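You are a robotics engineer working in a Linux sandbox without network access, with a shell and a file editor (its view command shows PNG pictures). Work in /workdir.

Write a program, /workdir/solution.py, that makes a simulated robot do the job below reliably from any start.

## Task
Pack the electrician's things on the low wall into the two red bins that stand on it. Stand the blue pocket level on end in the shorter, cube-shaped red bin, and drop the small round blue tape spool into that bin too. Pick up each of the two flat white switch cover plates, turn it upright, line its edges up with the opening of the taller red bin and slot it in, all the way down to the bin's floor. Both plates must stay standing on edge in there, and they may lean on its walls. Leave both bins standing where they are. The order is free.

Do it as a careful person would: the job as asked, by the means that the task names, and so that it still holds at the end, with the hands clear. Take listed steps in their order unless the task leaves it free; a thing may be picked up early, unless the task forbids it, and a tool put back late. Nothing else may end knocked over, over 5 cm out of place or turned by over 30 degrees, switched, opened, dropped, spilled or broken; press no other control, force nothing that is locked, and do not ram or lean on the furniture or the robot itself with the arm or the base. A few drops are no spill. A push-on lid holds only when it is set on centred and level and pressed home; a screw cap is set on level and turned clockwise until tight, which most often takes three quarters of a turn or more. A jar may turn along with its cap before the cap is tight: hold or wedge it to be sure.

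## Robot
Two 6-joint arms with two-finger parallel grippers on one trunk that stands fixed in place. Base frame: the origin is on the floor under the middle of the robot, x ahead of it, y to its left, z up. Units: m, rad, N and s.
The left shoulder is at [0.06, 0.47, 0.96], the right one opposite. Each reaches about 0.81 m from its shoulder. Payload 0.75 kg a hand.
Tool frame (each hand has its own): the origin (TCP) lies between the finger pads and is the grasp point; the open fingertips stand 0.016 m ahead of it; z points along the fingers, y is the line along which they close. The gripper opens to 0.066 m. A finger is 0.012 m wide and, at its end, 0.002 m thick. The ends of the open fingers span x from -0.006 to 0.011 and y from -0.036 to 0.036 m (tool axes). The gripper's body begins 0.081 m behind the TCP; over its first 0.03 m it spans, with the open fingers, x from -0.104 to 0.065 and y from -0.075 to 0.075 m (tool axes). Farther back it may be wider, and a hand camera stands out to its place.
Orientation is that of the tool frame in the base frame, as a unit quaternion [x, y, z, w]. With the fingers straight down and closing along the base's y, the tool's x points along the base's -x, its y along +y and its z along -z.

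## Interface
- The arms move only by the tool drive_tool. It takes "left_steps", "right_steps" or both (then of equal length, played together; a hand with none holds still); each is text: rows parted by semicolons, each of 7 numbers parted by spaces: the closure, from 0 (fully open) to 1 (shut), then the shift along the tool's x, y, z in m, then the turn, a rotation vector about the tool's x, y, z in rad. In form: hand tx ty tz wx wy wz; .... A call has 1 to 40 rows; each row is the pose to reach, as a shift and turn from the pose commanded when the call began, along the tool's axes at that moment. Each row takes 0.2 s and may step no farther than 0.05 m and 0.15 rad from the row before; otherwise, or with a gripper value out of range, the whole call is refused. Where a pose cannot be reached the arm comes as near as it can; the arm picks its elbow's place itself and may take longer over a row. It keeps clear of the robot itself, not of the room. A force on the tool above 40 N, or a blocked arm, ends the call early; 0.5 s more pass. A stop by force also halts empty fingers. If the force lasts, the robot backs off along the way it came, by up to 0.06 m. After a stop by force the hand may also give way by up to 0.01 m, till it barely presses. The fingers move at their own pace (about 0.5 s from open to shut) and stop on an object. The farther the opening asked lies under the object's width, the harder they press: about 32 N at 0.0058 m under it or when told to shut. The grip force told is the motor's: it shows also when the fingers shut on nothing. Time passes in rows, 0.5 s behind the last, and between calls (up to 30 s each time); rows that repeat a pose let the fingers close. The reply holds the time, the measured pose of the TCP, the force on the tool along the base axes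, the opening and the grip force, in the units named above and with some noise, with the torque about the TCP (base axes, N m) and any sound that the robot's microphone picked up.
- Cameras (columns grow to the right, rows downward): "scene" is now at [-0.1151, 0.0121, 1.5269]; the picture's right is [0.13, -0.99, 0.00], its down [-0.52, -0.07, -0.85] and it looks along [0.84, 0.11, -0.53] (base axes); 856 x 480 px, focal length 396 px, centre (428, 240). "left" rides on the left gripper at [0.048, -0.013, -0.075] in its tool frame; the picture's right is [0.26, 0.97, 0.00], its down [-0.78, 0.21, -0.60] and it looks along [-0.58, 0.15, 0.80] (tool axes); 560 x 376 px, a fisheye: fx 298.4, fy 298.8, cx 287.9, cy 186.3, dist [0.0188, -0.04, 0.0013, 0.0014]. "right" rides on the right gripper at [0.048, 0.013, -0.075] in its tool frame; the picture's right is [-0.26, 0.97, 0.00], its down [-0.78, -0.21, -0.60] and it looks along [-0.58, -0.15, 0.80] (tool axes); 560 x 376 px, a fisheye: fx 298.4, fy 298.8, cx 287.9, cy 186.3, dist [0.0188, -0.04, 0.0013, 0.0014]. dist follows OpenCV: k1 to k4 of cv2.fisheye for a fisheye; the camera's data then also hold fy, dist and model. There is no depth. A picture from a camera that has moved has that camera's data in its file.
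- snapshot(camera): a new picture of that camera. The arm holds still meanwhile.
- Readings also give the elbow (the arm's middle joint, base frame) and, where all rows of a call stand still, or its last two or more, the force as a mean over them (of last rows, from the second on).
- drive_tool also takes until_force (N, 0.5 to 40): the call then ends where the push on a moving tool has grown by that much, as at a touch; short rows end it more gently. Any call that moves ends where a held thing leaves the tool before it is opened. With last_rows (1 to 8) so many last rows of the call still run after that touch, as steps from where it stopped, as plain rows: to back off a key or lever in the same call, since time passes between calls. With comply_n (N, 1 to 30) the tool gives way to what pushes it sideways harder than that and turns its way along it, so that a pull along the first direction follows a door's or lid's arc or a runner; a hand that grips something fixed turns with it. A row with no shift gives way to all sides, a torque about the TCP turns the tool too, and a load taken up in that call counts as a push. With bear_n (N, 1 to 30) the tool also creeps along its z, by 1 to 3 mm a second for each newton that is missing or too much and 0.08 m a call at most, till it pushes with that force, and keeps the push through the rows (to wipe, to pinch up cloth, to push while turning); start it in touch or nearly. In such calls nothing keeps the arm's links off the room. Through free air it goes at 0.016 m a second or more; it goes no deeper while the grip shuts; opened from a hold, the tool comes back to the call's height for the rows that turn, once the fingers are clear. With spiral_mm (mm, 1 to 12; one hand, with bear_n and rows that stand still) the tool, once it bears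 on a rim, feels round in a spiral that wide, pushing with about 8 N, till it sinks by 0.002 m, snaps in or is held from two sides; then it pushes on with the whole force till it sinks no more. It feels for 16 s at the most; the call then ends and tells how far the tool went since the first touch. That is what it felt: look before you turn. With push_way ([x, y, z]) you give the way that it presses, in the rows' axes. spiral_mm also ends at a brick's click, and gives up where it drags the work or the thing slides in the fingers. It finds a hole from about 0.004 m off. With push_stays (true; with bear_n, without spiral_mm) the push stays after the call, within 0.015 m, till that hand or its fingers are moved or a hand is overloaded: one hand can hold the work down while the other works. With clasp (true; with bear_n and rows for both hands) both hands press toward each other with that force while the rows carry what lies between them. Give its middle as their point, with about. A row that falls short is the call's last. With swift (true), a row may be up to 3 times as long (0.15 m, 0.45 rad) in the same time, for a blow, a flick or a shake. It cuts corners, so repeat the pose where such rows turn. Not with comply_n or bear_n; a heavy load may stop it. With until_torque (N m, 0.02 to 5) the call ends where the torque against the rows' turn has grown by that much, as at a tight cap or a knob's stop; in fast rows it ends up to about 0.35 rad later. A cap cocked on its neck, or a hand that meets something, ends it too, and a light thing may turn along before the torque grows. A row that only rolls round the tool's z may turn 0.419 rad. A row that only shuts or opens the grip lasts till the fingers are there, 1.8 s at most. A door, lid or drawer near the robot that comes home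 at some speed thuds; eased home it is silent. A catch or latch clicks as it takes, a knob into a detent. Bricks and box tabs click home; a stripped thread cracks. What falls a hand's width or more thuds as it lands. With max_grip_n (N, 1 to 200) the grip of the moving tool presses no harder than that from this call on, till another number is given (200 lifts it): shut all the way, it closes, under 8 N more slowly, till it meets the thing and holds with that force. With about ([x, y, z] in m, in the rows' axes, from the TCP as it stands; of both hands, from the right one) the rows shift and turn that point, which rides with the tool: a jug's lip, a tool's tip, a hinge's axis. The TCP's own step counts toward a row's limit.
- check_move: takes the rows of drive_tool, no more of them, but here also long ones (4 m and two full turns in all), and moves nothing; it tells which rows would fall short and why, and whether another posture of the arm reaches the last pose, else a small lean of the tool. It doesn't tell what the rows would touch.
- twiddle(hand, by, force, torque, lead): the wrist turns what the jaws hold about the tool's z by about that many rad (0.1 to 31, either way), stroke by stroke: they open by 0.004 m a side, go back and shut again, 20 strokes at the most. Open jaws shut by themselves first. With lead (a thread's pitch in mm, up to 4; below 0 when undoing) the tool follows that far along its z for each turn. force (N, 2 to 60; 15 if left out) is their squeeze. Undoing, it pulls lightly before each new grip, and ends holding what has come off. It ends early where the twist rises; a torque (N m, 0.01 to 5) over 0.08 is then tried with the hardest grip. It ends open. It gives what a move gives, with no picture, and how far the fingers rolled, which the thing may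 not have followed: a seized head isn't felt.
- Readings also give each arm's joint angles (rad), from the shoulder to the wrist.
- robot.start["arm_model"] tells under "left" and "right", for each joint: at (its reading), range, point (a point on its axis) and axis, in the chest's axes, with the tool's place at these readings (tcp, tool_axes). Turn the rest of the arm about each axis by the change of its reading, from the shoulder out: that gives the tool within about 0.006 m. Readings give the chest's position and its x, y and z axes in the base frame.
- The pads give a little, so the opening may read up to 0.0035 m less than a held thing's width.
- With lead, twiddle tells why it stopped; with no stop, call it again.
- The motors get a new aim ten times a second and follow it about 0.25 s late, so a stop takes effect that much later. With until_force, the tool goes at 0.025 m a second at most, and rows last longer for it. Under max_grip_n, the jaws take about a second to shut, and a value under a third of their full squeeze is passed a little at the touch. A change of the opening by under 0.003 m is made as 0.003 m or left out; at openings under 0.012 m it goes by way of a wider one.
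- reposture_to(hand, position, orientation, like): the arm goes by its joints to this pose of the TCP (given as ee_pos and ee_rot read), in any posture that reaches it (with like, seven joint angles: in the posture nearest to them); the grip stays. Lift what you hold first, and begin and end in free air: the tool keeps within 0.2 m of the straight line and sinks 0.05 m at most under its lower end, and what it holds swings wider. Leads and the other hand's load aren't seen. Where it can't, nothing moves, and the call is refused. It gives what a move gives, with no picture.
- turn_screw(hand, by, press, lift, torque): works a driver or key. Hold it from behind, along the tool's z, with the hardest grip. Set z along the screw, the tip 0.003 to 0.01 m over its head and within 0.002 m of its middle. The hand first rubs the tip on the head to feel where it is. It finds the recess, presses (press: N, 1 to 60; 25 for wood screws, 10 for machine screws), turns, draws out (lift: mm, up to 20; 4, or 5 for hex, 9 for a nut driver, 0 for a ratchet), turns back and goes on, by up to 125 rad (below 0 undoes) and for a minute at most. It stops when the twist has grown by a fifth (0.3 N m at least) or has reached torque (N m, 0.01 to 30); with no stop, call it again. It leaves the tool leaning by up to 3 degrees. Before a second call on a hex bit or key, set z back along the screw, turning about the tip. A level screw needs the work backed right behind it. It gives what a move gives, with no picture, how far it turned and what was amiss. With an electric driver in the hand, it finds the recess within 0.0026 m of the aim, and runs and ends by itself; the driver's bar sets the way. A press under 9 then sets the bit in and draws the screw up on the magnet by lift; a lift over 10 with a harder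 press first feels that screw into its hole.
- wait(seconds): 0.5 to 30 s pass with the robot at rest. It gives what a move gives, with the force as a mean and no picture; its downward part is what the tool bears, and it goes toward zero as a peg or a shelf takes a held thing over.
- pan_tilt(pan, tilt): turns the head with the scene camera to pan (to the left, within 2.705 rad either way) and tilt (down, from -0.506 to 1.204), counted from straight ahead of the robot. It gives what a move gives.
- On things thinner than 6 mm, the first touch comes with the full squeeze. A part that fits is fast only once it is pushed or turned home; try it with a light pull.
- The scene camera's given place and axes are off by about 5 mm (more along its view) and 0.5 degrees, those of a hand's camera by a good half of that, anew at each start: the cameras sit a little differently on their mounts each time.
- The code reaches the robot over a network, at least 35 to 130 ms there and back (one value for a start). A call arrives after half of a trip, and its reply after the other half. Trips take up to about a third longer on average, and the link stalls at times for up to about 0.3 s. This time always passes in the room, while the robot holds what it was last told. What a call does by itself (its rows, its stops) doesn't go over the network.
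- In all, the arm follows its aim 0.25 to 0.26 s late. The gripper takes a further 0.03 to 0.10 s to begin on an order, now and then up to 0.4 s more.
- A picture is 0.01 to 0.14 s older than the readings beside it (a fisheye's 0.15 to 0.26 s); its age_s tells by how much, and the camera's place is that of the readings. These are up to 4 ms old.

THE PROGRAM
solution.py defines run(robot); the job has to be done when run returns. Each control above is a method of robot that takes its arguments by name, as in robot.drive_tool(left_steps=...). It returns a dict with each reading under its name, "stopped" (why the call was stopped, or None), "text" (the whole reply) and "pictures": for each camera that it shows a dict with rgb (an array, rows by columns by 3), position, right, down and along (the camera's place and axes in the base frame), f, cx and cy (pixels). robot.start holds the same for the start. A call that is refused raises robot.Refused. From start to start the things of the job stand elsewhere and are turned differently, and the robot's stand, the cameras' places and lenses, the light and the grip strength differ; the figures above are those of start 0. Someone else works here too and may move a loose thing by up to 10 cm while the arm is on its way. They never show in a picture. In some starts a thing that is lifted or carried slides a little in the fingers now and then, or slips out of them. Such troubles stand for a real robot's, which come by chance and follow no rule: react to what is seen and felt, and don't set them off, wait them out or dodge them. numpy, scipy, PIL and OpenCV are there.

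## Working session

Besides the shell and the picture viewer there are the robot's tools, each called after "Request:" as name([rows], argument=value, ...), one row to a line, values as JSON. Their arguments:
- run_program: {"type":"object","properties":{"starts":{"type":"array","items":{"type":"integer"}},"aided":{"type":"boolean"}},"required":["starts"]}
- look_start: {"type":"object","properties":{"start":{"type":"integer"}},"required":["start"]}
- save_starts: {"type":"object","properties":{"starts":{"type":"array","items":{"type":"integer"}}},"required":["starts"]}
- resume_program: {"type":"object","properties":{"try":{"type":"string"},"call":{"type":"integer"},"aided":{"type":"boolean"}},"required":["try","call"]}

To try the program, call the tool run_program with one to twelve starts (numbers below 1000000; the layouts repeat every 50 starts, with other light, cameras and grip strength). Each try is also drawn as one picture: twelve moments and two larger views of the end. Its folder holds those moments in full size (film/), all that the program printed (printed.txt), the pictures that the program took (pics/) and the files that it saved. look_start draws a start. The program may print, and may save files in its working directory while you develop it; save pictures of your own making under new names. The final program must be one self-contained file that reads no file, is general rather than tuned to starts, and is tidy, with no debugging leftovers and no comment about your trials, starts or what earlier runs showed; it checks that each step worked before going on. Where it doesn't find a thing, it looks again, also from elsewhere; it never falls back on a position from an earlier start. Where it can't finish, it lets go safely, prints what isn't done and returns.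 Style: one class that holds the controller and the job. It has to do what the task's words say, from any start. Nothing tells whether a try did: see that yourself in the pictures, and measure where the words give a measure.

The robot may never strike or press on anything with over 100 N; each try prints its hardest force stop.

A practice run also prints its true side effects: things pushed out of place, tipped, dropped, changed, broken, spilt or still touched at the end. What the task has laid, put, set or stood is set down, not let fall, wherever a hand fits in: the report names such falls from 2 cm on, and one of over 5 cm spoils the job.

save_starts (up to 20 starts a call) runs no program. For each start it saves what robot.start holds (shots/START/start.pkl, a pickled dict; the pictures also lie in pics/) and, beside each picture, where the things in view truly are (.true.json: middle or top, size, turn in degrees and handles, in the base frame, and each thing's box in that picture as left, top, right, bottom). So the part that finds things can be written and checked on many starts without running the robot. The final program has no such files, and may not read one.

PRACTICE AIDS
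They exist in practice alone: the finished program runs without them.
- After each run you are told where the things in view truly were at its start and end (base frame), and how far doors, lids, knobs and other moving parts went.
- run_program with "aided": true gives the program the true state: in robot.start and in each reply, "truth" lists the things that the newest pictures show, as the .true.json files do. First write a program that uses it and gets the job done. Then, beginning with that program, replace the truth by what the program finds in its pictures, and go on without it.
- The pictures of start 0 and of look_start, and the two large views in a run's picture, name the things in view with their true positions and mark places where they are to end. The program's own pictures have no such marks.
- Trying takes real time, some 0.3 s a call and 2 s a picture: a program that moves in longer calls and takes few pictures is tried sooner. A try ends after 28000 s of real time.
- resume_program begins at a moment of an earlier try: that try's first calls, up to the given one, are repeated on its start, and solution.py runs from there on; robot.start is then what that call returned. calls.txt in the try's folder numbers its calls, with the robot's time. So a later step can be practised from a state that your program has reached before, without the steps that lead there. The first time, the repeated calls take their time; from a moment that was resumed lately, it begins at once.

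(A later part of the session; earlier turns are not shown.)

Request:
run_program(starts=[151,162,163,164,166,167,168,169,170,171,172,173], aided=true)

```text
start 151: the program ran to its end; ended at 446 s after 367 calls; force stops 0; side effects: none; picture: runs/036_start151/film.png
truly, at the start (base frame, m): pocket level middle [0.556, 0.208, 0.883], turned -120.0 degrees; thread tape spool middle [0.59, -0.067, 0.878], turned 108.0 degrees; switch cover plate middle [0.557, -0.317, 0.875], turned -178.0 degrees; switch cover plate middle [0.56, -0.447, 0.875], turned -90.0 degrees; tall parts bin middle [0.573, -0.187, 0.939], turned 114.0 degrees
truly, at the end (base frame, m): pocket level middle [0.586, 0.388, 0.961], turned -37.0 degrees; parts bin top [0.554, 0.406, 0.876], turned 11.0 degrees; thread tape spool middle [0.544, 0.411, 0.882], turned -125.0 degrees; switch cover plate middle [0.571, -0.187, 0.933], turned -166.0 degrees; tall parts bin top [0.573, -0.188, 0.876], turned 114.0 degrees; bottle cap middle [0.575, -0.69, 1.162], turned -90.0 degrees; steel water bottle middle [0.575, -0.69, 0.997], turned -90.0 degrees; sealed wire nut pack middle [0.564, -0.576, 0.906], turned -100.0 degrees; shed door key middle [0.531, 0.619, 0.873], turned to -0.0 degrees (shut -22.0, open 22.0); parts bin middle [0.554, 0.406, 0.919], turned 11.0 degrees; key bunch middle [0.57, 0.557, 0.879], turned -90.0 degrees; side door key middle [0.57, 0.639, 0.873], turned to 0.0 degrees (shut -22.0, open 22.0)
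truly, parts that move: shed door key turns from -22 (shut) to 22 (open) degrees: -0 at the start, -0 to -0 on the way, -0 at the end; side door key turns from -22 (shut) to 22 (open) degrees: 0 at the start, 0 to 0 on the way, 0 at the end; front door key turns from -22 (shut) to 22 (open) degrees: 0 at the start, 0 to 0 on the way, 0 at the end
Setback: the fingers didn't close on the spool
calls 367 pictures 77 real 423 s sim 445.7

start 162: the program ran to its end; ended at 440 s after 372 calls; force stops 0; side effects: none; picture: runs/036_start162/film.png
truly, at the start (base frame, m): pocket level middle [0.573, 0.269, 0.883], turned -59.0 degrees; thread tape spool middle [0.583, 0.106, 0.878], turned -150.0 degrees; switch cover plate middle [0.55, -0.33, 0.875], turned -90.0 degrees; switch cover plate middle [0.56, -0.447, 0.875], turned -90.0 degrees; tall parts bin middle [0.569, -0.069, 0.939], turned -57.0 degrees; shed door key middle [0.531, 0.619, 0.873], turned to -0.0 degrees (shut -22.0, open 22.0); side door key middle [0.57, 0.639, 0.873], turned to 0.0 degrees (shut -22.0, open 22.0); key bunch middle [0.57, 0.557, 0.879], turned -90.0 degrees
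truly, at the end (base frame, m): pocket level middle [0.613, 0.419, 0.961], turned 135.0 degrees; parts bin top [0.582, 0.434, 0.876], turned -166.0 degrees; thread tape spool middle [0.571, 0.44, 0.882], turned -142.0 degrees; switch cover plate middle [0.572, -0.07, 0.933], turned -114.0 degrees; tall parts bin top [0.571, -0.068, 0.876], turned -57.0 degrees; switch cover plate middle [0.579, -0.083, 0.933], turned -63.0 degrees; bottle cap middle [0.575, -0.691, 1.162], turned -90.0 degrees; steel water bottle middle [0.575, -0.691, 0.997], turned -90.0 degrees; sealed wire nut pack middle [0.564, -0.576, 0.906], turned -100.0 degrees; shed door key middle [0.531, 0.619, 0.873], turned to -0.0 degrees (shut -22.0, open 22.0); key bunch middle [0.57, 0.557, 0.879], turned -90.0 degrees; parts bin middle [0.582, 0.434, 0.919], turned -166.0 degrees; side door key middle [0.57, 0.639, 0.873], turned to 0.0 degrees (shut -22.0, open 22.0)
truly, parts that move: shed door key turns from -22 (shut) to 22 (open) degrees: -0 at the start, -0 to -0 on the way, -0 at the end; side door key turns from -22 (shut) to 22 (open) degrees: 0 at the start, 0 to 0 on the way, 0 at the end; front door key turns from -22 (shut) to 22 (open) degrees: 0 at the start, 0 to 0 on the way, 0 at the end
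Setback: the spool isn't where it was
calls 372 pictures 86 real 460 s sim 439.7

start 163: the program ran to its end; ended at 589 s after 473 calls; force stops 0; side effects: none; picture: runs/036_start163/film.png
truly, at the start (base frame, m): pocket level middle [0.582, 0.254, 0.883], turned 78.0 degrees; thread tape spool middle [0.561, 0.002, 0.878], turned -40.0 degrees; switch cover plate middle [0.55, -0.33, 0.875], turned -90.0 degrees; tall parts bin top [0.575, -0.171, 0.876], turned 158.0 degrees; switch cover plate middle [0.56, -0.447, 0.875], turned -90.0 degrees; tall parts bin middle [0.575, -0.171, 0.939], turned 158.0 degrees; shed door key middle [0.531, 0.619, 0.873], turned to -0.0 degrees (shut -22.0, open 22.0); side door key middle [0.57, 0.639, 0.873], turned to 0.0 degrees (shut -22.0, open 22.0); key bunch middle [0.57, 0.557, 0.879], turned -90.0 degrees
truly, at the end (base frame, m): pocket level middle [0.597, 0.398, 0.961], turned 140.0 degrees; parts bin top [0.571, 0.42, 0.876], turned -90.0 degrees; thread tape spool middle [0.559, 0.431, 0.882], turned -29.0 degrees; switch cover plate middle [0.577, -0.174, 0.933], turned 109.0 degrees; tall parts bin top [0.576, -0.172, 0.876], turned 159.0 degrees; switch cover plate middle [0.577, -0.185, 0.933], turned 69.0 degrees; bottle cap middle [0.575, -0.691, 1.162], turned -90.0 degrees; steel water bottle middle [0.575, -0.691, 0.997], turned -90.0 degrees; sealed wire nut pack middle [0.564, -0.576, 0.906], turned -100.0 degrees; shed door key middle [0.531, 0.619, 0.873], turned to -0.0 degrees (shut -22.0, open 22.0); key bunch middle [0.57, 0.557, 0.879], turned -90.0 degrees; parts bin middle [0.571, 0.42, 0.919], turned -90.0 degrees; side door key middle [0.57, 0.639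, 0.873], turned to 0.0 degrees (shut -22.0, open 22.0)
truly, parts that move: shed door key turns from -22 (shut) to 22 (open) degrees: -0 at the start, -0 to -0 on the way, -0 at the end; side door key turns from -22 (shut) to 22 (open) degrees: 0 at the start, 0 to 0 on the way, 0 at the end; front door key turns from -22 (shut) to 22 (open) degrees: 0 at the start, 0 to 0 on the way, 0 at the end
Setback: the second plate doesn't get to the wall's edge
calls 473 pictures 110 real 555 s sim 589.1

start 164: the program ran to its end; ended at 370 s after 301 calls; force stops 0; side effects: none; picture: runs/036_start164/film.png
truly, at the start (base frame, m): pocket level middle [0.59, 0.243, 0.883], turned -108.0 degrees; thread tape spool middle [0.567, 0.096, 0.878], turned 119.0 degrees; switch cover plate middle [0.563, -0.204, 0.875], turned -134.0 degrees; switch cover plate middle [0.56, -0.447, 0.875], turned -90.0 degrees; tall parts bin middle [0.569, -0.055, 0.939], turned 121.0 degrees
truly, at the end (base frame, m): pocket level middle [0.597, 0.468, 0.961], turned -134.0 degrees; parts bin top [0.574, 0.444, 0.876], turned -93.0 degrees; thread tape spool middle [0.563, 0.431, 0.882], turned -162.0 degrees; switch cover plate middle [0.571, -0.059, 0.933], turned 96.0 degrees; switch cover plate middle [0.563, -0.045, 0.933], turned -65.0 degrees; bottle cap middle [0.575, -0.691, 1.162], turned -90.0 degrees; steel water bottle middle [0.575, -0.691, 0.997], turned -90.0 degrees; sealed wire nut pack middle [0.564, -0.576, 0.906], turned -100.0 degrees; shed door key middle [0.531, 0.619, 0.873], turned to -0.0 degrees (shut -22.0, open 22.0); parts bin middle [0.574, 0.444, 0.919], turned -93.0 degrees; key bunch middle [0.57, 0.557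, 0.879], turned -90.0 degrees; side door key middle [0.57, 0.639, 0.873], turned to 0.0 degrees (shut -22.0, open 22.0)
truly, parts that move: shed door key turns from -22 (shut) to 22 (open) degrees: -0 at the start, -0 to -0 on the way, -0 at the end; side door key turns from -22 (shut) to 22 (open) degrees: 0 at the start, 0 to 0 on the way, 0 at the end; front door key turns from -22 (shut) to 22 (open) degrees: 0 at the start, 0 to 0 on the way, 0 at the end
calls 301 pictures 65 real 359 s sim 370.0

start 166: the program ran to its end; ended at 393 s after 322 calls; force stops 0; side effects: none; picture: runs/036_start166/film.png
truly, at the start (base frame, m): pocket level middle [0.562, 0.23, 0.883], turned -130.0 degrees; thread tape spool middle [0.594, -0.019, 0.878], turned -150.0 degrees; switch cover plate middle [0.557, -0.326, 0.875], turned -179.0 degrees; switch cover plate middle [0.56, -0.447, 0.875], turned -90.0 degrees; tall parts bin middle [0.569, -0.126, 0.939], turned 19.0 degrees
truly, at the end (base frame, m): pocket level middle [0.593, 0.373, 0.961], turned -40.0 degrees; parts bin top [0.566, 0.395, 0.876], turned -177.0 degrees; thread tape spool middle [0.551, 0.406, 0.882], turned -144.0 degrees; switch cover plate middle [0.565, -0.122, 0.933], turned -116.0 degrees; tall parts bin top [0.569, -0.126, 0.876], turned 19.0 degrees; switch cover plate middle [0.567, -0.132, 0.933], turned -73.0 degrees; bottle cap middle [0.575, -0.69, 1.162], turned -90.0 degrees; steel water bottle middle [0.575, -0.69, 0.997], turned -90.0 degrees; sealed wire nut pack middle [0.564, -0.576, 0.906], turned -100.0 degrees; shed door key middle [0.531, 0.619, 0.873], turned to -0.0 degrees (shut -22.0, open 22.0); key bunch middle [0.57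, 0.557, 0.879], turned -90.0 degrees; parts bin middle [0.566, 0.395, 0.919], turned -177.0 degrees; side door key middle [0.57, 0.639, 0.873], turned to 0.0 degrees (shut -22.0, open 22.0)
truly, parts that move: shed door key turns from -22 (shut) to 22 (open) degrees: -0 at the start, -0 to -0 on the way, -0 at the end; side door key turns from -22 (shut) to 22 (open) degrees: 0 at the start, 0 to 0 on the way, 0 at the end; front door key turns from -22 (shut) to 22 (open) degrees: 0 at the start, 0 to 0 on the way, 0 at the end
calls 322 pictures 67 real 395 s sim 392.5

start 167: the program ran to its end; ended at 403 s after 336 calls; force stops 1, the hardest at 40 N; side effects: none; picture: runs/036_start167/film.png
truly, at the start (base frame, m): pocket level middle [0.576, 0.192, 0.883], turned -130.0 degrees; thread tape spool middle [0.546, -0.07, 0.878], turned -154.0 degrees; switch cover plate middle [0.557, -0.31, 0.875], turned 179.0 degrees; switch cover plate middle [0.56, -0.447, 0.875], turned -90.0 degrees; tall parts bin middle [0.586, -0.189, 0.939], turned 179.0 degrees; shed door key middle [0.531, 0.619, 0.873], turned to -0.0 degrees (shut -22.0, open 22.0); side door key middle [0.57, 0.639, 0.873], turned to 0.0 degrees (shut -22.0, open 22.0); key bunch middle [0.57, 0.557, 0.879], turned -90.0 degrees; front door key middle [0.609, 0.619, 0.873], turned to 0.0 degrees (shut -22.0, open 22.0)
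truly, at the end (base frame, m): pocket level middle [0.599, 0.322, 0.961], turned -30.0 degrees; parts bin top [0.57, 0.344, 0.876], turned 4.0 degrees; thread tape spool middle [0.555, 0.358, 0.882], turned -135.0 degrees; switch cover plate middle [0.586, -0.191, 0.933], turned -53.0 degrees; tall parts bin top [0.586, -0.189, 0.876], turned 179.0 degrees; switch cover plate middle [0.585, -0.198, 0.933], turned -90.0 degrees; bottle cap middle [0.575, -0.69, 1.162], turned -90.0 degrees; steel water bottle middle [0.575, -0.69, 0.997], turned -90.0 degrees; sealed wire nut pack middle [0.564, -0.576, 0.906], turned -100.0 degrees; shed door key middle [0.531, 0.619, 0.873], turned to -0.0 degrees (shut -22.0, open 22.0); key bunch middle [0.57, 0.557, 0.879], turned -90.0 degrees; side door key middle [0.57, 0.639, 0.873], turned to 0.0 degrees (shut -22.0, open 22.0)
truly, parts that move: shed door key turns from -22 (shut) to 22 (open) degrees: -0 at the start, -0 to -0 on the way, -0 at the end; side door key turns from -22 (shut) to 22 (open) degrees: 0 at the start, 0 to 0 on the way, 0 at the end; front door key turns from -22 (shut) to 22 (open) degrees: 0 at the start, 0 to 0 on the way, 0 at the end
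Setback: the left arm was stopped: stopped in row 4 (left hand): the force on the tool passed its limit at 40 N (the readings are from after the stop); the commanded pose is now the measured one
calls 336 pictures 68 real 399 s sim 403.4

start 168: the program ran to its end; ended at 357 s after 306 calls; force stops 0; side effects: none; picture: runs/036_start168/film.png
truly, at the start (base frame, m): pocket level middle [0.545, 0.228, 0.883], turned -75.0 degrees; thread tape spool middle [0.54, 0.078, 0.878], turned -79.0 degrees; switch cover plate middle [0.569, -0.315, 0.875], turned -172.0 degrees; switch cover plate middle [0.56, -0.447, 0.875], turned -90.0 degrees; tall parts bin middle [0.559, -0.105, 0.939], turned 168.0 degrees; parts bin middle [0.554, 0.403, 0.919], turned 99.0 degrees
truly, at the end (base frame, m): pocket level middle [0.583, 0.384, 0.961], turned -38.0 degrees; parts bin top [0.554, 0.403, 0.876], turned 99.0 degrees; thread tape spool middle [0.552, 0.419, 0.882], turned -151.0 degrees; switch cover plate middle [0.556, -0.107, 0.933], turned -163.0 degrees; tall parts bin top [0.559, -0.105, 0.876], turned 168.0 degrees; switch cover plate middle [0.563, -0.096, 0.933], turned 79.0 degrees; bottle cap middle [0.575, -0.691, 1.162], turned -90.0 degrees; steel water bottle middle [0.575, -0.691, 0.997], turned -90.0 degrees; sealed wire nut pack middle [0.564, -0.576, 0.906], turned -100.0 degrees; shed door key middle [0.531, 0.619, 0.873], turned to -0.0 degrees (shut -22.0, open 22.0); parts bin middle [0.554, 0.403, 0.919], turned 99.0 degrees; key bunch middle [0.57, 0.557, 0.879], turned -90.0 degrees; side door key middle [0.57, 0.639, 0.873], turned to 0.0 degrees (shut -22.0, open 22.0)
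truly, parts that move: shed door key turns from -22 (shut) to 22 (open) degrees: -0 at the start, -0 to -0 on the way, -0 at the end; side door key turns from -22 (shut) to 22 (open) degrees: 0 at the start, 0 to 0 on the way, 0 at the end; front door key turns from -22 (shut) to 22 (open) degrees: 0 at the start, 0 to 0 on the way, 0 at the end
calls 306 pictures 67 real 350 s sim 357.1

start 169: the program ran to its end; ended at 460 s after 383 calls; force stops 0; side effects: none; picture: runs/036_start169/film.png
truly, at the start (base frame, m): pocket level middle [0.529, 0.223, 0.883], turned 87.0 degrees; thread tape spool middle [0.535, -0.034, 0.878], turned -168.0 degrees; switch cover plate middle [0.55, -0.33, 0.875], turned -90.0 degrees; switch cover plate middle [0.56, -0.447, 0.875], turned -90.0 degrees; tall parts bin middle [0.559, -0.169, 0.939], turned 156.0 degrees
truly, at the end (base frame, m): pocket level middle [0.577, 0.379, 0.961], turned 124.0 degrees; parts bin top [0.551, 0.399, 0.876], turned 5.0 degrees; thread tape spool middle [0.537, 0.406, 0.882], turned -159.0 degrees; switch cover plate middle [0.556, -0.17, 0.933], turned 156.0 degrees; tall parts bin top [0.559, -0.169, 0.876], turned 156.0 degrees; switch cover plate middle [0.56, -0.159, 0.933], turned 62.0 degrees; bottle cap middle [0.575, -0.69, 1.162], turned -90.0 degrees; steel water bottle middle [0.575, -0.69, 0.997], turned -90.0 degrees; sealed wire nut pack middle [0.564, -0.576, 0.906], turned -100.0 degrees; shed door key middle [0.531, 0.619, 0.873], turned to -0.0 degrees (shut -22.0, open 22.0); parts bin middle [0.551, 0.399, 0.919], turned 5.0 degrees; key bunch middle [0.57, 0.557, 0.879], turned -90.0 degrees; side door key middle [0.57, 0.639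, 0.873], turned to 0.0 degrees (shut -22.0, open 22.0)
truly, parts that move: shed door key turns from -22 (shut) to 22 (open) degrees: -0 at the start, -0 to -0 on the way, -0 at the end; side door key turns from -22 (shut) to 22 (open) degrees: 0 at the start, 0 to 0 on the way, 0 at the end; front door key turns from -22 (shut) to 22 (open) degrees: 0 at the start, 0 to 0 on the way, 0 at the end
calls 383 pictures 85 real 466 s sim 459.7

start 170: the program ran to its end; ended at 467 s after 375 calls; force stops 0; side effects: none; picture: runs/036_start170/film.png
truly, at the start (base frame, m): pocket level middle [0.556, 0.284, 0.883], turned -93.0 degrees; thread tape spool middle [0.567, 0.056, 0.878], turned -144.0 degrees; switch cover plate middle [0.545, -0.298, 0.875], turned 90.0 degrees; switch cover plate middle [0.56, -0.447, 0.875], turned -90.0 degrees; tall parts bin middle [0.563, -0.102, 0.939], turned -78.0 degrees; shed door key middle [0.531, 0.619, 0.873], turned to -0.0 degrees (shut -22.0, open 22.0); side door key middle [0.57, 0.639, 0.873], turned to 0.0 degrees (shut -22.0, open 22.0); key bunch middle [0.57, 0.557, 0.879], turned -90.0 degrees
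truly, at the end (base frame, m): pocket level middle [0.611, 0.418, 0.961], turned -33.0 degrees; parts bin top [0.584, 0.44, 0.876], turned -179.0 degrees; thread tape spool middle [0.569, 0.45, 0.882], turned -154.0 degrees; tall parts bin top [0.563, -0.102, 0.876], turned -78.0 degrees; switch cover plate middle [0.561, -0.096, 0.933], turned -78.0 degrees; bottle cap middle [0.575, -0.69, 1.162], turned -90.0 degrees; steel water bottle middle [0.575, -0.69, 0.997], turned -90.0 degrees; sealed wire nut pack middle [0.564, -0.576, 0.906], turned -100.0 degrees; shed door key middle [0.531, 0.619, 0.873], turned to -0.0 degrees (shut -22.0, open 22.0); key bunch middle [0.57, 0.557, 0.879], turned -90.0 degrees; parts bin middle [0.584, 0.44, 0.919], turned -179.0 degrees; side door key middle [0.57, 0.639, 0.873], turned to 0.0 degrees (shut -22.0, open 22.0)
truly, parts that move: shed door key turns from -22 (shut) to 22 (open) degrees: -0 at the start, -0 to -0 on the way, -0 at the end; side door key turns from -22 (shut) to 22 (open) degrees: 0 at the start, 0 to 0 on the way, 0 at the end; front door key turns from -22 (shut) to 22 (open) degrees: 0 at the start, 0 to 0 on the way, 0 at the end
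Setback: the left arm was stopped: stopped in row 6 (left hand): the held thing left the tool; the commanded pose is now the measured one
calls 375 pictures 80 real 458 s sim 467.2

start 171: the program ran to its end; ended at 434 s after 350 calls; force stops 0; side effects: none; picture: runs/036_start171/film.png
truly, at the start (base frame, m): pocket level middle [0.566, 0.233, 0.883], turned 93.0 degrees; thread tape spool middle [0.539, 0.053, 0.878], turned -75.0 degrees; switch cover plate middle [0.55, -0.33, 0.875], turned -90.0 degrees; switch cover plate middle [0.56, -0.447, 0.875], turned -90.0 degrees; tall parts bin middle [0.563, -0.175, 0.939], turned -137.0 degrees; shed door key middle [0.531, 0.619, 0.873], turned to -0.0 degrees (shut -22.0, open 22.0); side door key middle [0.57, 0.639, 0.873], turned to 0.0 degrees (shut -22.0, open 22.0); key bunch middle [0.57, 0.557, 0.879], turned -90.0 degrees
truly, at the end (base frame, m): pocket level middle [0.598, 0.396, 0.961], turned -40.0 degrees; parts bin top [0.57, 0.42, 0.876], turned -90.0 degrees; thread tape spool middle [0.56, 0.432, 0.882], turned -84.0 degrees; switch cover plate middle [0.565, -0.177, 0.933], turned 25.0 degrees; tall parts bin top [0.563, -0.175, 0.876], turned -137.0 degrees; switch cover plate middle [0.559, -0.167, 0.933], turned -50.0 degrees; bottle cap middle [0.575, -0.691, 1.162], turned -90.0 degrees; steel water bottle middle [0.575, -0.691, 0.997], turned -90.0 degrees; sealed wire nut pack middle [0.564, -0.576, 0.906], turned -100.0 degrees; shed door key middle [0.531, 0.619, 0.873], turned to -0.0 degrees (shut -22.0, open 22.0); parts bin middle [0.57, 0.42, 0.919], turned -90.0 degrees; key bunch middle [0.57, 0.557, 0.879], turned -90.0 degrees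; side door key middle [0.57, 0.639, 0.873], turned to 0.0 degrees (shut -22.0, open 22.0)
truly, parts that move: shed door key turns from -22 (shut) to 22 (open) degrees: -0 at the start, -0 to -0 on the way, -0 at the end; side door key turns from -22 (shut) to 22 (open) degrees: 0 at the start, 0 to 0 on the way, 0 at the end; front door key turns from -22 (shut) to 22 (open) degrees: 0 at the start, 0 to 0 on the way, 0 at the end
calls 350 pictures 78 real 452 s sim 433.6

start 172: the program ran to its end; ended at 969 s after 792 calls; force stops 9, the hardest at 40 N; side effects: none; picture: runs/036_start172/film.png
truly, at the start (base frame, m): pocket level middle [0.555, 0.202, 0.883], turned 58.0 degrees; parts bin top [0.572, 0.366, 0.876], turned 40.0 degrees; thread tape spool middle [0.574, 0.037, 0.878], turned -86.0 degrees; switch cover plate middle [0.555, -0.291, 0.875], turned -100.0 degrees; switch cover plate middle [0.56, -0.447, 0.875], turned -90.0 degrees; tall parts bin middle [0.566, -0.138, 0.939], turned 109.0 degrees; shed door key middle [0.531, 0.619, 0.873], turned to -0.0 degrees (shut -22.0, open 22.0); side door key middle [0.57, 0.639, 0.873], turned to 0.0 degrees (shut -22.0, open 22.0); key bunch middle [0.57, 0.557, 0.879], turned -90.0 degrees
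truly, at the end (base frame, m): pocket level middle [0.608, 0.363, 0.961], turned -147.0 degrees; parts bin top [0.573, 0.366, 0.876], turned 40.0 degrees; thread tape spool middle [0.556, 0.374, 0.882], turned -60.0 degrees; switch cover plate middle [0.565, -0.122, 0.933], turned 113.0 degrees; tall parts bin top [0.571, -0.137, 0.876], turned 109.0 degrees; switch cover plate middle [0.572, -0.139, 0.933], turned -118.0 degrees; bottle cap middle [0.575, -0.691, 1.162], turned -90.0 degrees; steel water bottle middle [0.575, -0.691, 0.997], turned -90.0 degrees; sealed wire nut pack middle [0.564, -0.576, 0.906], turned -100.0 degrees; shed door key middle [0.531, 0.619, 0.873], turned to -0.0 degrees (shut -22.0, open 22.0); key bunch middle [0.57, 0.557, 0.879], turned -90.0 degrees; side door key middle [0.57, 0.639, 0.873], turned to 0.0 degrees (shut -22.0, open 22.0); parts bin middle [0.573, 0.366, 0.919], turned 40.0 degrees
truly, parts that move: shed door key turns from -22 (shut) to 22 (open) degrees: -0 at the start, -0 to -0 on the way, -0 at the end; side door key turns from -22 (shut) to 22 (open) degrees: 0 at the start, 0 to 0 on the way, 0 at the end; front door key turns from -22 (shut) to 22 (open) degrees: 0 at the start, 0 to 0 on the way, 0 at the end
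Setback: the right hand finds no way to reach the tall bin
Setback: the second plate can't be slotted in as it is held
Setback: the right arm was stopped: stopped in row 4 (right hand): the force on the tool passed its limit at 40 N (the readings are from after the stop); the commanded pose is now the measured one
Setback: the right arm was stopped: stopped in row 5 (right hand): the force on the tool passed its limit at 40 N (the readings are from after the stop); the commanded pose is now the measured one
Setback: the right arm was stopped: stopped in row 3 (right hand): the force on the tool passed its limit at 40 N (the readings are from after the stop); the commanded pose is now the measured one
Setback: a path is out of the right arm's reach
Setback: the first plate can't be slotted in as it is held
Setback: the right arm was stopped: stopped in row 3 (right hand): the force on the tool passed its limit at 40 N (the readings are from after the stop); the commanded pose is now the measured one
Setback: the right arm was stopped: stopped in row 6 (right hand): the force on the tool passed its limit at 40 N (the readings are from after the stop); the commanded pose is now the measured one
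Setback: the right arm was stopped: stopped in row 3 (right hand): the force on the tool passed its limit at 40 N (the readings are from after the stop); the commanded pose is now the measured one
Setback: the right arm was stopped: stopped in row 4 (right hand): the force on the tool passed its limit at 40 N (the readings are from after the stop); the commanded pose is now the measured one
Setback: the right arm was stopped: stopped in row 5 (right hand): the force on the tool passed its limit at 40 N (the readings are from after the stop); the commanded pose is now the measured one
Setback: the right arm was stopped: stopped in row 4 (right hand): the force on the tool passed its limit at 40 N (the readings are from after the stop); the commanded pose is now the measured one
Setback: the right hand finds no way to reach the tall bin
Setback: the first plate can't be slotted in as it is held
calls 792 pictures 139 real 961 s sim 968.8

start 173: the program ran to its end; ended at 384 s after 305 calls; force stops 0; side effects: none; picture: runs/036_start173/film.png
truly, at the start (base frame, m): pocket level middle [0.575, 0.262, 0.883], turned 106.0 degrees; thread tape spool middle [0.56, -0.038, 0.878], turned -164.0 degrees; switch cover plate middle [0.55, -0.33, 0.875], turned -90.0 degrees; switch cover plate middle [0.56, -0.447, 0.875], turned -90.0 degrees; tall parts bin middle [0.554, -0.196, 0.939], turned 78.0 degrees; shed door key middle [0.531, 0.619, 0.873], turned to -0.0 degrees (shut -22.0, open 22.0); side door key middle [0.57, 0.639, 0.873], turned to 0.0 degrees (shut -22.0, open 22.0); key bunch middle [0.57, 0.557, 0.879], turned -90.0 degrees
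truly, at the end (base frame, m): pocket level middle [0.595, 0.397, 0.961], turned 137.0 degrees; parts bin top [0.57, 0.42, 0.876], turned -90.0 degrees; thread tape spool middle [0.557, 0.436, 0.882], turned -154.0 degrees; switch cover plate middle [0.552, -0.194, 0.933], turned -8.0 degrees; tall parts bin top [0.554, -0.196, 0.876], turned 78.0 degrees; switch cover plate middle [0.57, -0.201, 0.933], turned 168.0 degrees; bottle cap middle [0.575, -0.69, 1.162], turned -90.0 degrees; steel water bottle middle [0.575, -0.69, 0.997], turned -90.0 degrees; sealed wire nut pack middle [0.565, -0.576, 0.906], turned -101.0 degrees; shed door key middle [0.531, 0.619, 0.873], turned to -0.0 degrees (shut -22.0, open 22.0); parts bin middle [0.57, 0.42, 0.919], turned -90.0 degrees; key bunch middle [0.57, 0.557, 0.879], turned -90.0 degrees; side door key middle [0.57, 0.639, 0.873], turned to 0.0 degrees (shut -22.0, open 22.0)
truly, parts that move: shed door key turns from -22 (shut) to 22 (open) degrees: -0 at the start, -0 to -0 on the way, -0 at the end; side door key turns from -22 (shut) to 22 (open) degrees: 0 at the start, 0 to 0 on the way, 0 at the end; front door key turns from -22 (shut) to 22 (open) degrees: 0 at the start, 0 to 0 on the way, 0 at the end
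calls 305 pictures 69 real 390 s sim 383.9
```

```bash
cd /workdir/dev; grep -h "SLOTTED" ../runs/036_start151/debug.txt ../runs/036_start170/debug.txt; echo; grep -n "" ../runs/036_start172/debug.txt | sed -n '52,260p' | grep -v "^[0-9]*: v[0-9]* c[0-9]* right sur\|gap 0" | sed 's/wall [0-9./]*; //; s/cube [^;]*; //; s/leve [^;]*; //; s/stopped in row\( [0-9]*\) .*/\1/' | cut -c1-190 | head -130
```

```text
   SLOTTED second plate planned [173.   3.] est [-0. -0. -6.] lean 0 true [-1. -1. -6.]
   SLOTTED first plate planned [173.  12.] est [ -3. -23.  -8.] lean 14 true [-2. -1. -6.] [ -2. -21.  -7.]
   SLOTTED second plate planned [270.  -3.] est [-3.  0. -6.] lean 0 true [-3. -0. -6.]
   SLOTTED first plate planned [270.  10.] est [ 2. -0. -6.] lean 0 true [-3. -1. -6.] [ 6.  1. -6.]

56:   STROKE press 6 turned 31 short 5
57:  PLAN second plate 0.0s ('cl 0.0055', array([ 0.7 ,  0.42,  2.47,  0.91, -1.38, -1.85]), '', '', '')
60: v33 c152 scene sur 5 tall 0.87/59 (10,8,1,-0°); firs 0.84/29 (10,7,-0,-0°); seco 0.78/29 (11,7,-0,-0°);
61: v34 c155 scene sur 2 tall 0.90/59 (10,8,1,-0°); firs 0.83/27 (10,7,-0,-0°); seco 0.83/26 (11,7,-0,0°);
62: v35 c158 scene sur 1 tall 0.91/59 (10,8,1,-0°); firs 0.82/25 (10,7,-0,-0°); seco 0.83/24 (11,7,-0,0°);
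64: v36 c162 scene sur 1 tall 0.92/59 (11,8,1,-0°); firs 0.87/24 (10,7,-0,-0°); seco 0.93/26 (10,8,1,1°);
65:   ROUTE [(547, -284, 909), (553, -295, 923), (560, -307, 936), (567, -318, 950), (573, -329, 963), (580, -340, 977)]
66:   ROUTE [(580, -340, 977), (580, -340, 976), (580, -340, 977), (580, -340, 977), (580, -340, 977), (580, -340, 977), (580, -340, 977), (580, -340, 977), (580, -340, 977), (580, -340, 977
67:   SHOWN v38 0.97/0.96/30
68: v38 c180 scene sur 0 tall 0.92/59 (11,8,1,-0°); firs 0.92/34 (10,7,-0,-0°); seco 0.97/30 (13,7,-2,-2°);
69:  PLAN tall bin 0.3s None
70:Setback: the right hand finds no way to reach the tall bin
71: v39 c185 scene sur 0 tall 0.92/59 (11,8,1,-0°); firs 0.92/34 (10,7,-0,-0°); seco 0.95/28 (13,7,-2,-1°);
72:  PLAN second plate 0.1s ('cl 0.0113', array([ 0.51,  0.43,  2.44,  0.56, -1.29, -1.77]), '', '', '')
73:   ROUTE [(583, -331, 985), (579, -325, 984), (575, -319, 981), (572, -313, 975), (568, -308, 967), (564, -302, 957), (560, -296, 945), (556, -290, 931), (552, -285, 914)]
78:Setback: the second plate can't be slotted in as it is held
79: v42 c210 scene sur 1 tall 0.92/59; firs 0.93/34 (10,7,-0,-0°); seco 0.73/36 (12,8,-0,1°);
80:  PLAN second plate 0.1s ('cl 0.0101', array([0.33, 0.61, 1.08, 0.05, 1.47, 1.42]), '', '', '')
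86:   STROKE press 6 turned 6 short 0
87:  PLAN second plate 0.0s ('cl 0.0102', array([-0.08,  0.43,  2.42, -0.88, -1.38,  1.76]), '', '', '')
90: v48 c234 scene sur 2 tall 0.92/59 (11,7,1,-0°); firs 0.91/15 (10,7,-0,-0°); seco 0.72/30 (10,6,-0,-0°);
91: v49 c237 scene sur 0 tall 0.92/59 (11,7,1,-0°); firs 0.85/20 (10,7,-0,-0°); seco 0.84/26 (10,7,-0,-0°);
92: v50 c240 scene sur 0 tall 0.93/59 (11,7,1,-0°); firs 0.78/19 (10,6,-0,-0°); seco 0.91/21 (10,7,-0,-0°);
94: v51 c244 scene sur 0 tall 0.93/59 (11,7,1,-0°); firs 0.72/7 (10,6,-0,-0°); seco 0.97/24 (10,7,0,1°);
95:   ROUTE [(548, -282, 911), (551, -289, 919), (555, -295, 926), (558, -302, 933), (562, -308, 940), (565, -315, 948), (568, -321, 955), (572, -327, 962), (575, -334, 969), (579, -340, 977
96:   ROUTE [(579, -340, 977), (579, -340, 976), (579, -340, 977), (579, -340, 977), (579, -340, 976), (579, -340, 976), (579, -340, 977), (579, -340, 976), (579, -340, 976), (579, -340, 977
97:   SHOWN v53 0.97/0.97/28
98: v53 c267 scene sur 0 tall 0.92/59 (11,7,1,-0°); firs 0.92/34 (10,6,-0,-0°); seco 0.97/28 (12,6,-2,2°);
99:  PLAN tall bin 2.2s ('cl 0.0016', array([ 0.6 ,  0.39,  0.91, -0.14,  1.19, -2.79]), array([266.,  -3.]), 'drop 1', 'hold 26')
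100:   ROUTE [(580, -337, 971), (578, -317, 1023), (577, -298, 1045), (575, -278, 1060), (573, -259, 1072), (572, -239, 1081), (570, -220, 1088), (568, -200, 1093), (567, -181, 1096), (565, 
102: v55 c282 scene sur 2 tall 0.91/55 (10,6,1,-1°); firs 0.92/34 (10,6,-0,-0°); seco 0.82/26 (10,6,-1,0°);
105:   STOP 292  4
106:Setback: the right arm was stopped:  4
107:   STOP 296  5
108:Setback: the right arm was stopped:  5
109:   STOP 298  3
110:Setback: the right arm was stopped:  3
111: v58 c306 scene sur 2 tall 0.90/54 (11,7,1,1°); firs 0.92/34 (9,6,-0,-0°); seco 0.76/26 (8,6,2,1°);
112:  PLAN second plate 0.0s ('cl 0.0149', array([ 0.12,  0.45,  2.39, -0.52, -1.3 ,  1.69]), '', '', '')
113:   ROUTE [(568, -144, 1081), (566, -144, 1079), (564, -150, 1072), (562, -178, 1062), (560, -206, 1048), (558, -234, 1029), (556, -262, 1007), (554, -283, 980), (552, -283, 949), (550, -
118:  PLAN first plate 4.4s ('cl 0.0105', array([0.05, 0.56, 1.17, 0.07, 1.44, 0.02]), '', '', '')
124:   STROKE press 6 turned 36 short 4
125:  PLAN first plate 0.4s ('cl 0.0108', array([0.05, 0.52, 1.24, 0.06, 1.4 , 0.65]), '', '', '')
130:   STROKE press 6 turned 16 short 5
131:  PLAN first plate 0.3s ('cl 0.0125', array([0.06, 0.5 , 1.28, 0.06, 1.38, 0.94]), '', '', '')
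136:   STROKE press 6 turned 28 short 0
137:  PLAN first plate 0.0s ('cl 0.0143', array([-0.47,  0.43,  2.44, -1.1 , -1.45,  1.77]), '', '', '')
140: v74 c378 scene sur 3 tall 0.90/59 (10,6,0,1°); firs 0.75/30 (11,5,-0,-0°); seco 0.75/36 (10,7,-0,0°);
141: v75 c381 scene sur 1 tall 0.91/59 (10,6,0,1°); firs 0.87/23 (10,5,-0,-0°); seco 0.76/36 (10,6,-0,1°);
142: v76 c384 scene sur 0 tall 0.91/59 (10,6,0,1°); firs 0.93/20 (10,5,-0,-0°); seco 0.75/36 (10,6,-0,1°);
144: v77 c388 scene sur 0 tall 0.91/59 (10,6,0,1°); firs 0.99/22 (10,5,-1,1°); seco 0.76/36 (10,6,-0,1°);
145:   ROUTE [(546, -424, 911), (550, -424, 933), (553, -424, 942), (557, -420, 949), (560, -406, 955), (564, -393, 960), (567, -380, 964), (571, -367, 969), (574, -353, 973), (578, -340, 97
146:   ROUTE [(578, -340, 976), (578, -340, 976), (578, -340, 976), (578, -340, 976), (578, -340, 976), (578, -340, 976), (578, -340, 977), (578, -340, 976), (578, -340, 976), (578, -340, 97
147:   SHOWN v79 0.98/0.97/29
148: v79 c410 scene sur 0 tall 0.91/59 (10,6,0,1°); firs 0.98/29 (9,5,0,2°); seco 0.76/36 (10,6,-0,1°);
149:  PLAN tall bin 0.8s ('cl 0.0016', array([ 0.59,  0.43,  0.84, -0.14,  1.18, -2.83]), array([266.,  -3.]), 'drop 1', 'hold 26')
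150:   ROUTE [(574, -343, 969), (574, -320, 1025), (573, -298, 1048), (572, -276, 1064), (571, -253, 1076), (570, -231, 1085), (570, -209, 1092), (569, -186, 1095), (568, -164, 1096), (567, 
152: v81 c424 scene sur 2 tall 0.90/55 (10,6,0,0°); firs 0.78/27 (6,4,1,3°); seco 0.77/36 (10,6,-0,1°);
154:Setback: a path is out of the right arm's reach
155: v83 c437 scene sur 1 tall 0.91/55 (9,6,0,0°); firs 0.77/24 (8,5,-0,1°); seco 0.78/36 (10,6,-0,1°);
156:  PLAN first plate 0.1s ('cl 0.0135', array([-0.24,  0.43,  2.45, -0.72, -1.38,  1.71]), '', '', '')
157:   ROUTE [(577, -144, 1083), (574, -144, 1081), (571, -156, 1075), (568, -212, 1064), (565, -268, 1050), (562, -325, 1031), (559, -381, 1008), (556, -424, 981), (553, -424, 950), (550, -
162:Setback: the first plate can't be slotted in as it is held
163: v86 c463 scene sur 1 tall 0.93/59; firs 0.71/34 (11,5,-0,1°); seco 0.79/36 (10,6,-0,1°);
164:  PLAN first plate 0.0s ('cl 0.0115', array([-0.46,  0.43,  2.43, -1.09, -1.43,  1.78]), '', '', '')
167: v88 c473 scene sur 1 tall 0.92/59 (9,6,0,0°); firs 0.76/29 (10,5,-0,1°); seco 0.80/36 (10,6,-0,1°);
168: v89 c476 scene sur 1 tall 0.92/59 (9,6,0,0°); firs 0.86/24 (10,5,-0,1°); seco 0.79/36 (10,6,-0,1°);
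169: v90 c479 scene sur 0 tall 0.92/59 (9,6,0,0°); firs 0.89/20 (10,5,-0,1°); seco 0.80/36 (10,6,-0,1°);
171: v91 c483 scene sur 0 tall 0.92/59 (9,6,0,1°); firs 0.97/23 (10,4,-1,1°); seco 0.80/36 (10,6,-0,1°);
172:   ROUTE [(547, -421, 911), (550, -421, 933), (553, -421, 942), (557, -417, 949), (560, -405, 955), (564, -392, 960), (567, -379, 964), (570, -366, 969), (574, -353, 973), (577, -340, 97
173:   ROUTE [(577, -340, 976), (577, -340, 976), (577, -340, 976), (577, -340, 976), (577, -340, 976), (577, -340, 976), (577, -340, 976), (577, -340, 976), (577, -340, 977), (577, -340, 97
174:   SHOWN v93 0.96/0.95/28
175: v93 c505 scene sur 0 tall 0.92/59 (9,6,0,1°); firs 0.95/28 (12,3,-4,-2°); seco 0.80/36 (10,6,-0,1°);
176:  PLAN tall bin 1.2s ('cl 0.0027', array([ 0.6 ,  0.58,  0.58, -0.14,  1.38, -2.85]), array([266.,  -3.]), 'drop 1', 'hold 31')
177:   ROUTE [(575, -342, 972), (575, -321, 1024), (575, -301, 1044), (574, -280, 1059), (574, -260, 1071), (574, -240, 1080), (574, -219, 1086), (574, -199, 1091), (574, -178, 1093), (574, 
179: v95 c520 scene sur 2 tall 0.93/54 (9,6,0,0°); firs 0.72/24 (8,5,-2,0°); seco 0.81/36 (10,6,-0,1°);
180:   STOP 521  3
181:Setback: the right arm was stopped:  3
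182: v96 c526 scene sur 1 tall 0.93/54 (9,6,0,0°); firs 0.73/23 (8,4,1,3°); seco 0.80/36 (10,6,-0,1°);
183:   ROUTE [(576, -139, 1081), (576, -189, 1113), (577, -240, 1107), (577, -290, 1075), (577, -340, 977)]
184:   ROUTE [(577, -340, 977), (577, -340, 977), (577, -340, 977), (577, -340, 977), (577, -340, 977), (577, -340, 977), (577, -340, 977), (577, -340, 977), (577, -340, 977), (577, -340, 97
185:   SHOWN v98 0.96/0.95/27
186: v98 c544 scene sur 0 tall 0.92/59 (9,6,0,0°); firs 0.95/27 (12,3,-3,-0°); seco 0.80/36 (10,6,-0,1°);
187:  PLAN tall bin 1.0s ('cl 0.0016', array([ 0.61,  0.38,  0.93, -0.15,  1.14, -2.77]), array([266.,  -3.]), 'drop 1', 'hold 28')
188:   ROUTE [(577, -338, 971), (576, -316, 1027), (575, -294, 1049), (574, -272, 1065), (573, -251, 1077), (572, -229, 1086), (570, -207, 1092), (569, -185, 1096), (568, -163, 1096), (567, 
190: v100 c558 scene sur 2 tall 0.93/55 (9,6,0,0°); firs 0.78/27 (8,5,-1,1°); seco 0.81/36 (10,6,-0,1°);
192:   RECONSIDER v102 tall bin 0.23/0.02/72 True moved 3 mm 0°
194:   STOP 570  6
195:Setback: the right arm was stopped:  6
196:   STOP 574  3
197:Setback: the right arm was stopped:  3
198:   STOP 576  4
199:Setback: the right arm was stopped:  4
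200:   STOP 578  5
201:Setback: the right arm was stopped:  5
202:   STOP 580  4
203:Setback: the right arm was stopped:  4
204: v103 c588 scene sur 4 tall 0.78/54 (7,6,0,0°); firs 0.74/25 (9,5,-0,0°); seco 0.80/36 (10,6,-0,1°);
205:   ROUTE [(569, -142, 1083), (571, -192, 1114), (573, -242, 1108), (575, -291, 1075), (577, -341, 977)]
206:   ROUTE [(577, -341, 977), (577, -341, 977), (577, -341, 976), (577, -341, 977), (577, -341, 977), (577, -341, 977), (577, -341, 977), (577, -341, 976), (577, -341, 977), (577, -341, 97
207:   SHOWN v105 0.95/0.94/31
208: v105 c606 scene sur 1 tall 0.86/59 (8,6,0,0°); firs 0.94/31 (12,3,-5,-2°); seco 0.81/36 (10,6,-0,1°);
209:  PLAN tall bin 0.4s None
210:Setback: the right hand finds no way to reach the tall bin
211: v106 c611 scene sur 1 tall 0.88/59 (8,6,0,0°); firs 0.94/31 (12,3,-4,-1°); seco 0.82/36 (10,6,-0,1°);
212:  PLAN first plate 0.1s ('cl 0.0189', array([-0.27,  0.44,  2.44, -0.77, -1.38,  1.72]), '', '', '')
213:   ROUTE [(576, -339, 997), (572, -353, 994), (567, -367, 987), (563, -381, 976), (558, -394, 960), (553, -408, 939), (549, -422, 914)]
218:Setback: the first plate can't be slotted in as it is held
219: v109 c634 scene sur 1 tall 0.89/59; firs 0.79/34 (10,5,-0,1°); seco 0.82/36 (10,6,-0,1°);
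220:  PLAN first plate 0.0s ('cl 0.0086', array([ 0.49,  0.39,  2.56,  0.95, -1.42, -1.78]), '', '', '')
223: v111 c644 scene sur 1 tall 0.89/59 (8,6,0,1°); firs 0.78/25 (9,5,-0,1°); seco 0.86/36 (9,6,-0,1°);
224: v112 c647 scene sur 1 tall 0.89/59 (8,6,0,1°); firs 0.66/23 (9,4,-0,1°); seco 0.80/36 (9,6,-0,1°);
225: v113 c650 scene sur 0 tall 0.90/59 (8,6,0,1°); firs 0.60/22 (9,4,-0,1°); seco 0.88/36 (9,6,-0,1°);
227: v114 c654 scene sur 0 tall 0.90/59 (8,6,0,1°); firs 0.96/23 (10,3,-2,0°); seco 0.87/33 (9,6,-0,1°);
228:   ROUTE [(546, -425, 909), (552, -408, 939), (558, -391, 952), (564, -374, 961), (570, -357, 969), (576, -340, 977)]
229:   ROUTE [(576, -340, 977), (576, -340, 977), (576, -340, 977), (576, -340, 977), (576, -340, 976), (576, -340, 977), (576, -340, 977), (576, -340, 977), (576, -340, 977), (576, -340, 97
230:   SHOWN v116 0.96/0.94/27
231: v116 c672 scene sur 0 tall 0.90/59 (8,6,0,1°); firs 0.95/27 (12,3,-4,-1°); seco 0.82/36 (9,6,-0,1°);
232:  PLAN tall bin 1.0s ('cl 0.0016', array([ 0.61,  0.35,  1.  , -0.17,  1.08, -2.76]), array([266.,  -3.]), 'drop 1', 'hold 29')
233:   ROUTE [(576, -339, 973), (575, -317, 1028), (574, -295, 1050), (573, -273, 1066), (572, -251, 1077), (571, -229, 1086), (570, -207, 1092), (569, -186, 1096), (568, -164, 1096), (567, 
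235: v118 c686 scene sur 3 tall 0.90/54 (9,6,0,1°); firs 0.80/25 (8,5,-3,1°); seco 0.82/36 (9,6,-0,1°);
237:   RECONSIDER v120 tall bin 0.50/0.40/70 True moved 2 mm 0°
243:   TRUTH v121 [('switch c', (0.572, -0.139, 0.933), -80.0), ('tall par', (0.571, -0.137, 0.939), 109.0)]
244:   SLOTTED first plate planned [266.  -3.] est [-0.  0. -6.] lean 0 true [-2. -0. -6.]
245:  PLAN second plate 0.1s ('cl 0.0118', array([0.34, 0.6 , 1.1 , 0.06, 1.47, 1.52]), '', '', '')
248:   RECONSIDER v124 second plate 0.83/0.38/112 True moved 2 mm 0°
251:   STROKE press 6 turned 20 short 0
252:  PLAN second plate 0.0s ('cl 0.0106', array([ 0.06,  0.42,  2.47, -0.66, -1.36,  1.69]), '', '', '')
255: v127 c729 scene sur 2 tall 0.90/59 (8,6,0,0°); seco 0.81/24 (9,4,-0,0°);
256: v128 c732 scene sur 0 tall 0.91/59 (8,6,0,0°); seco 0.89/23 (9,4,-0,0°);
```

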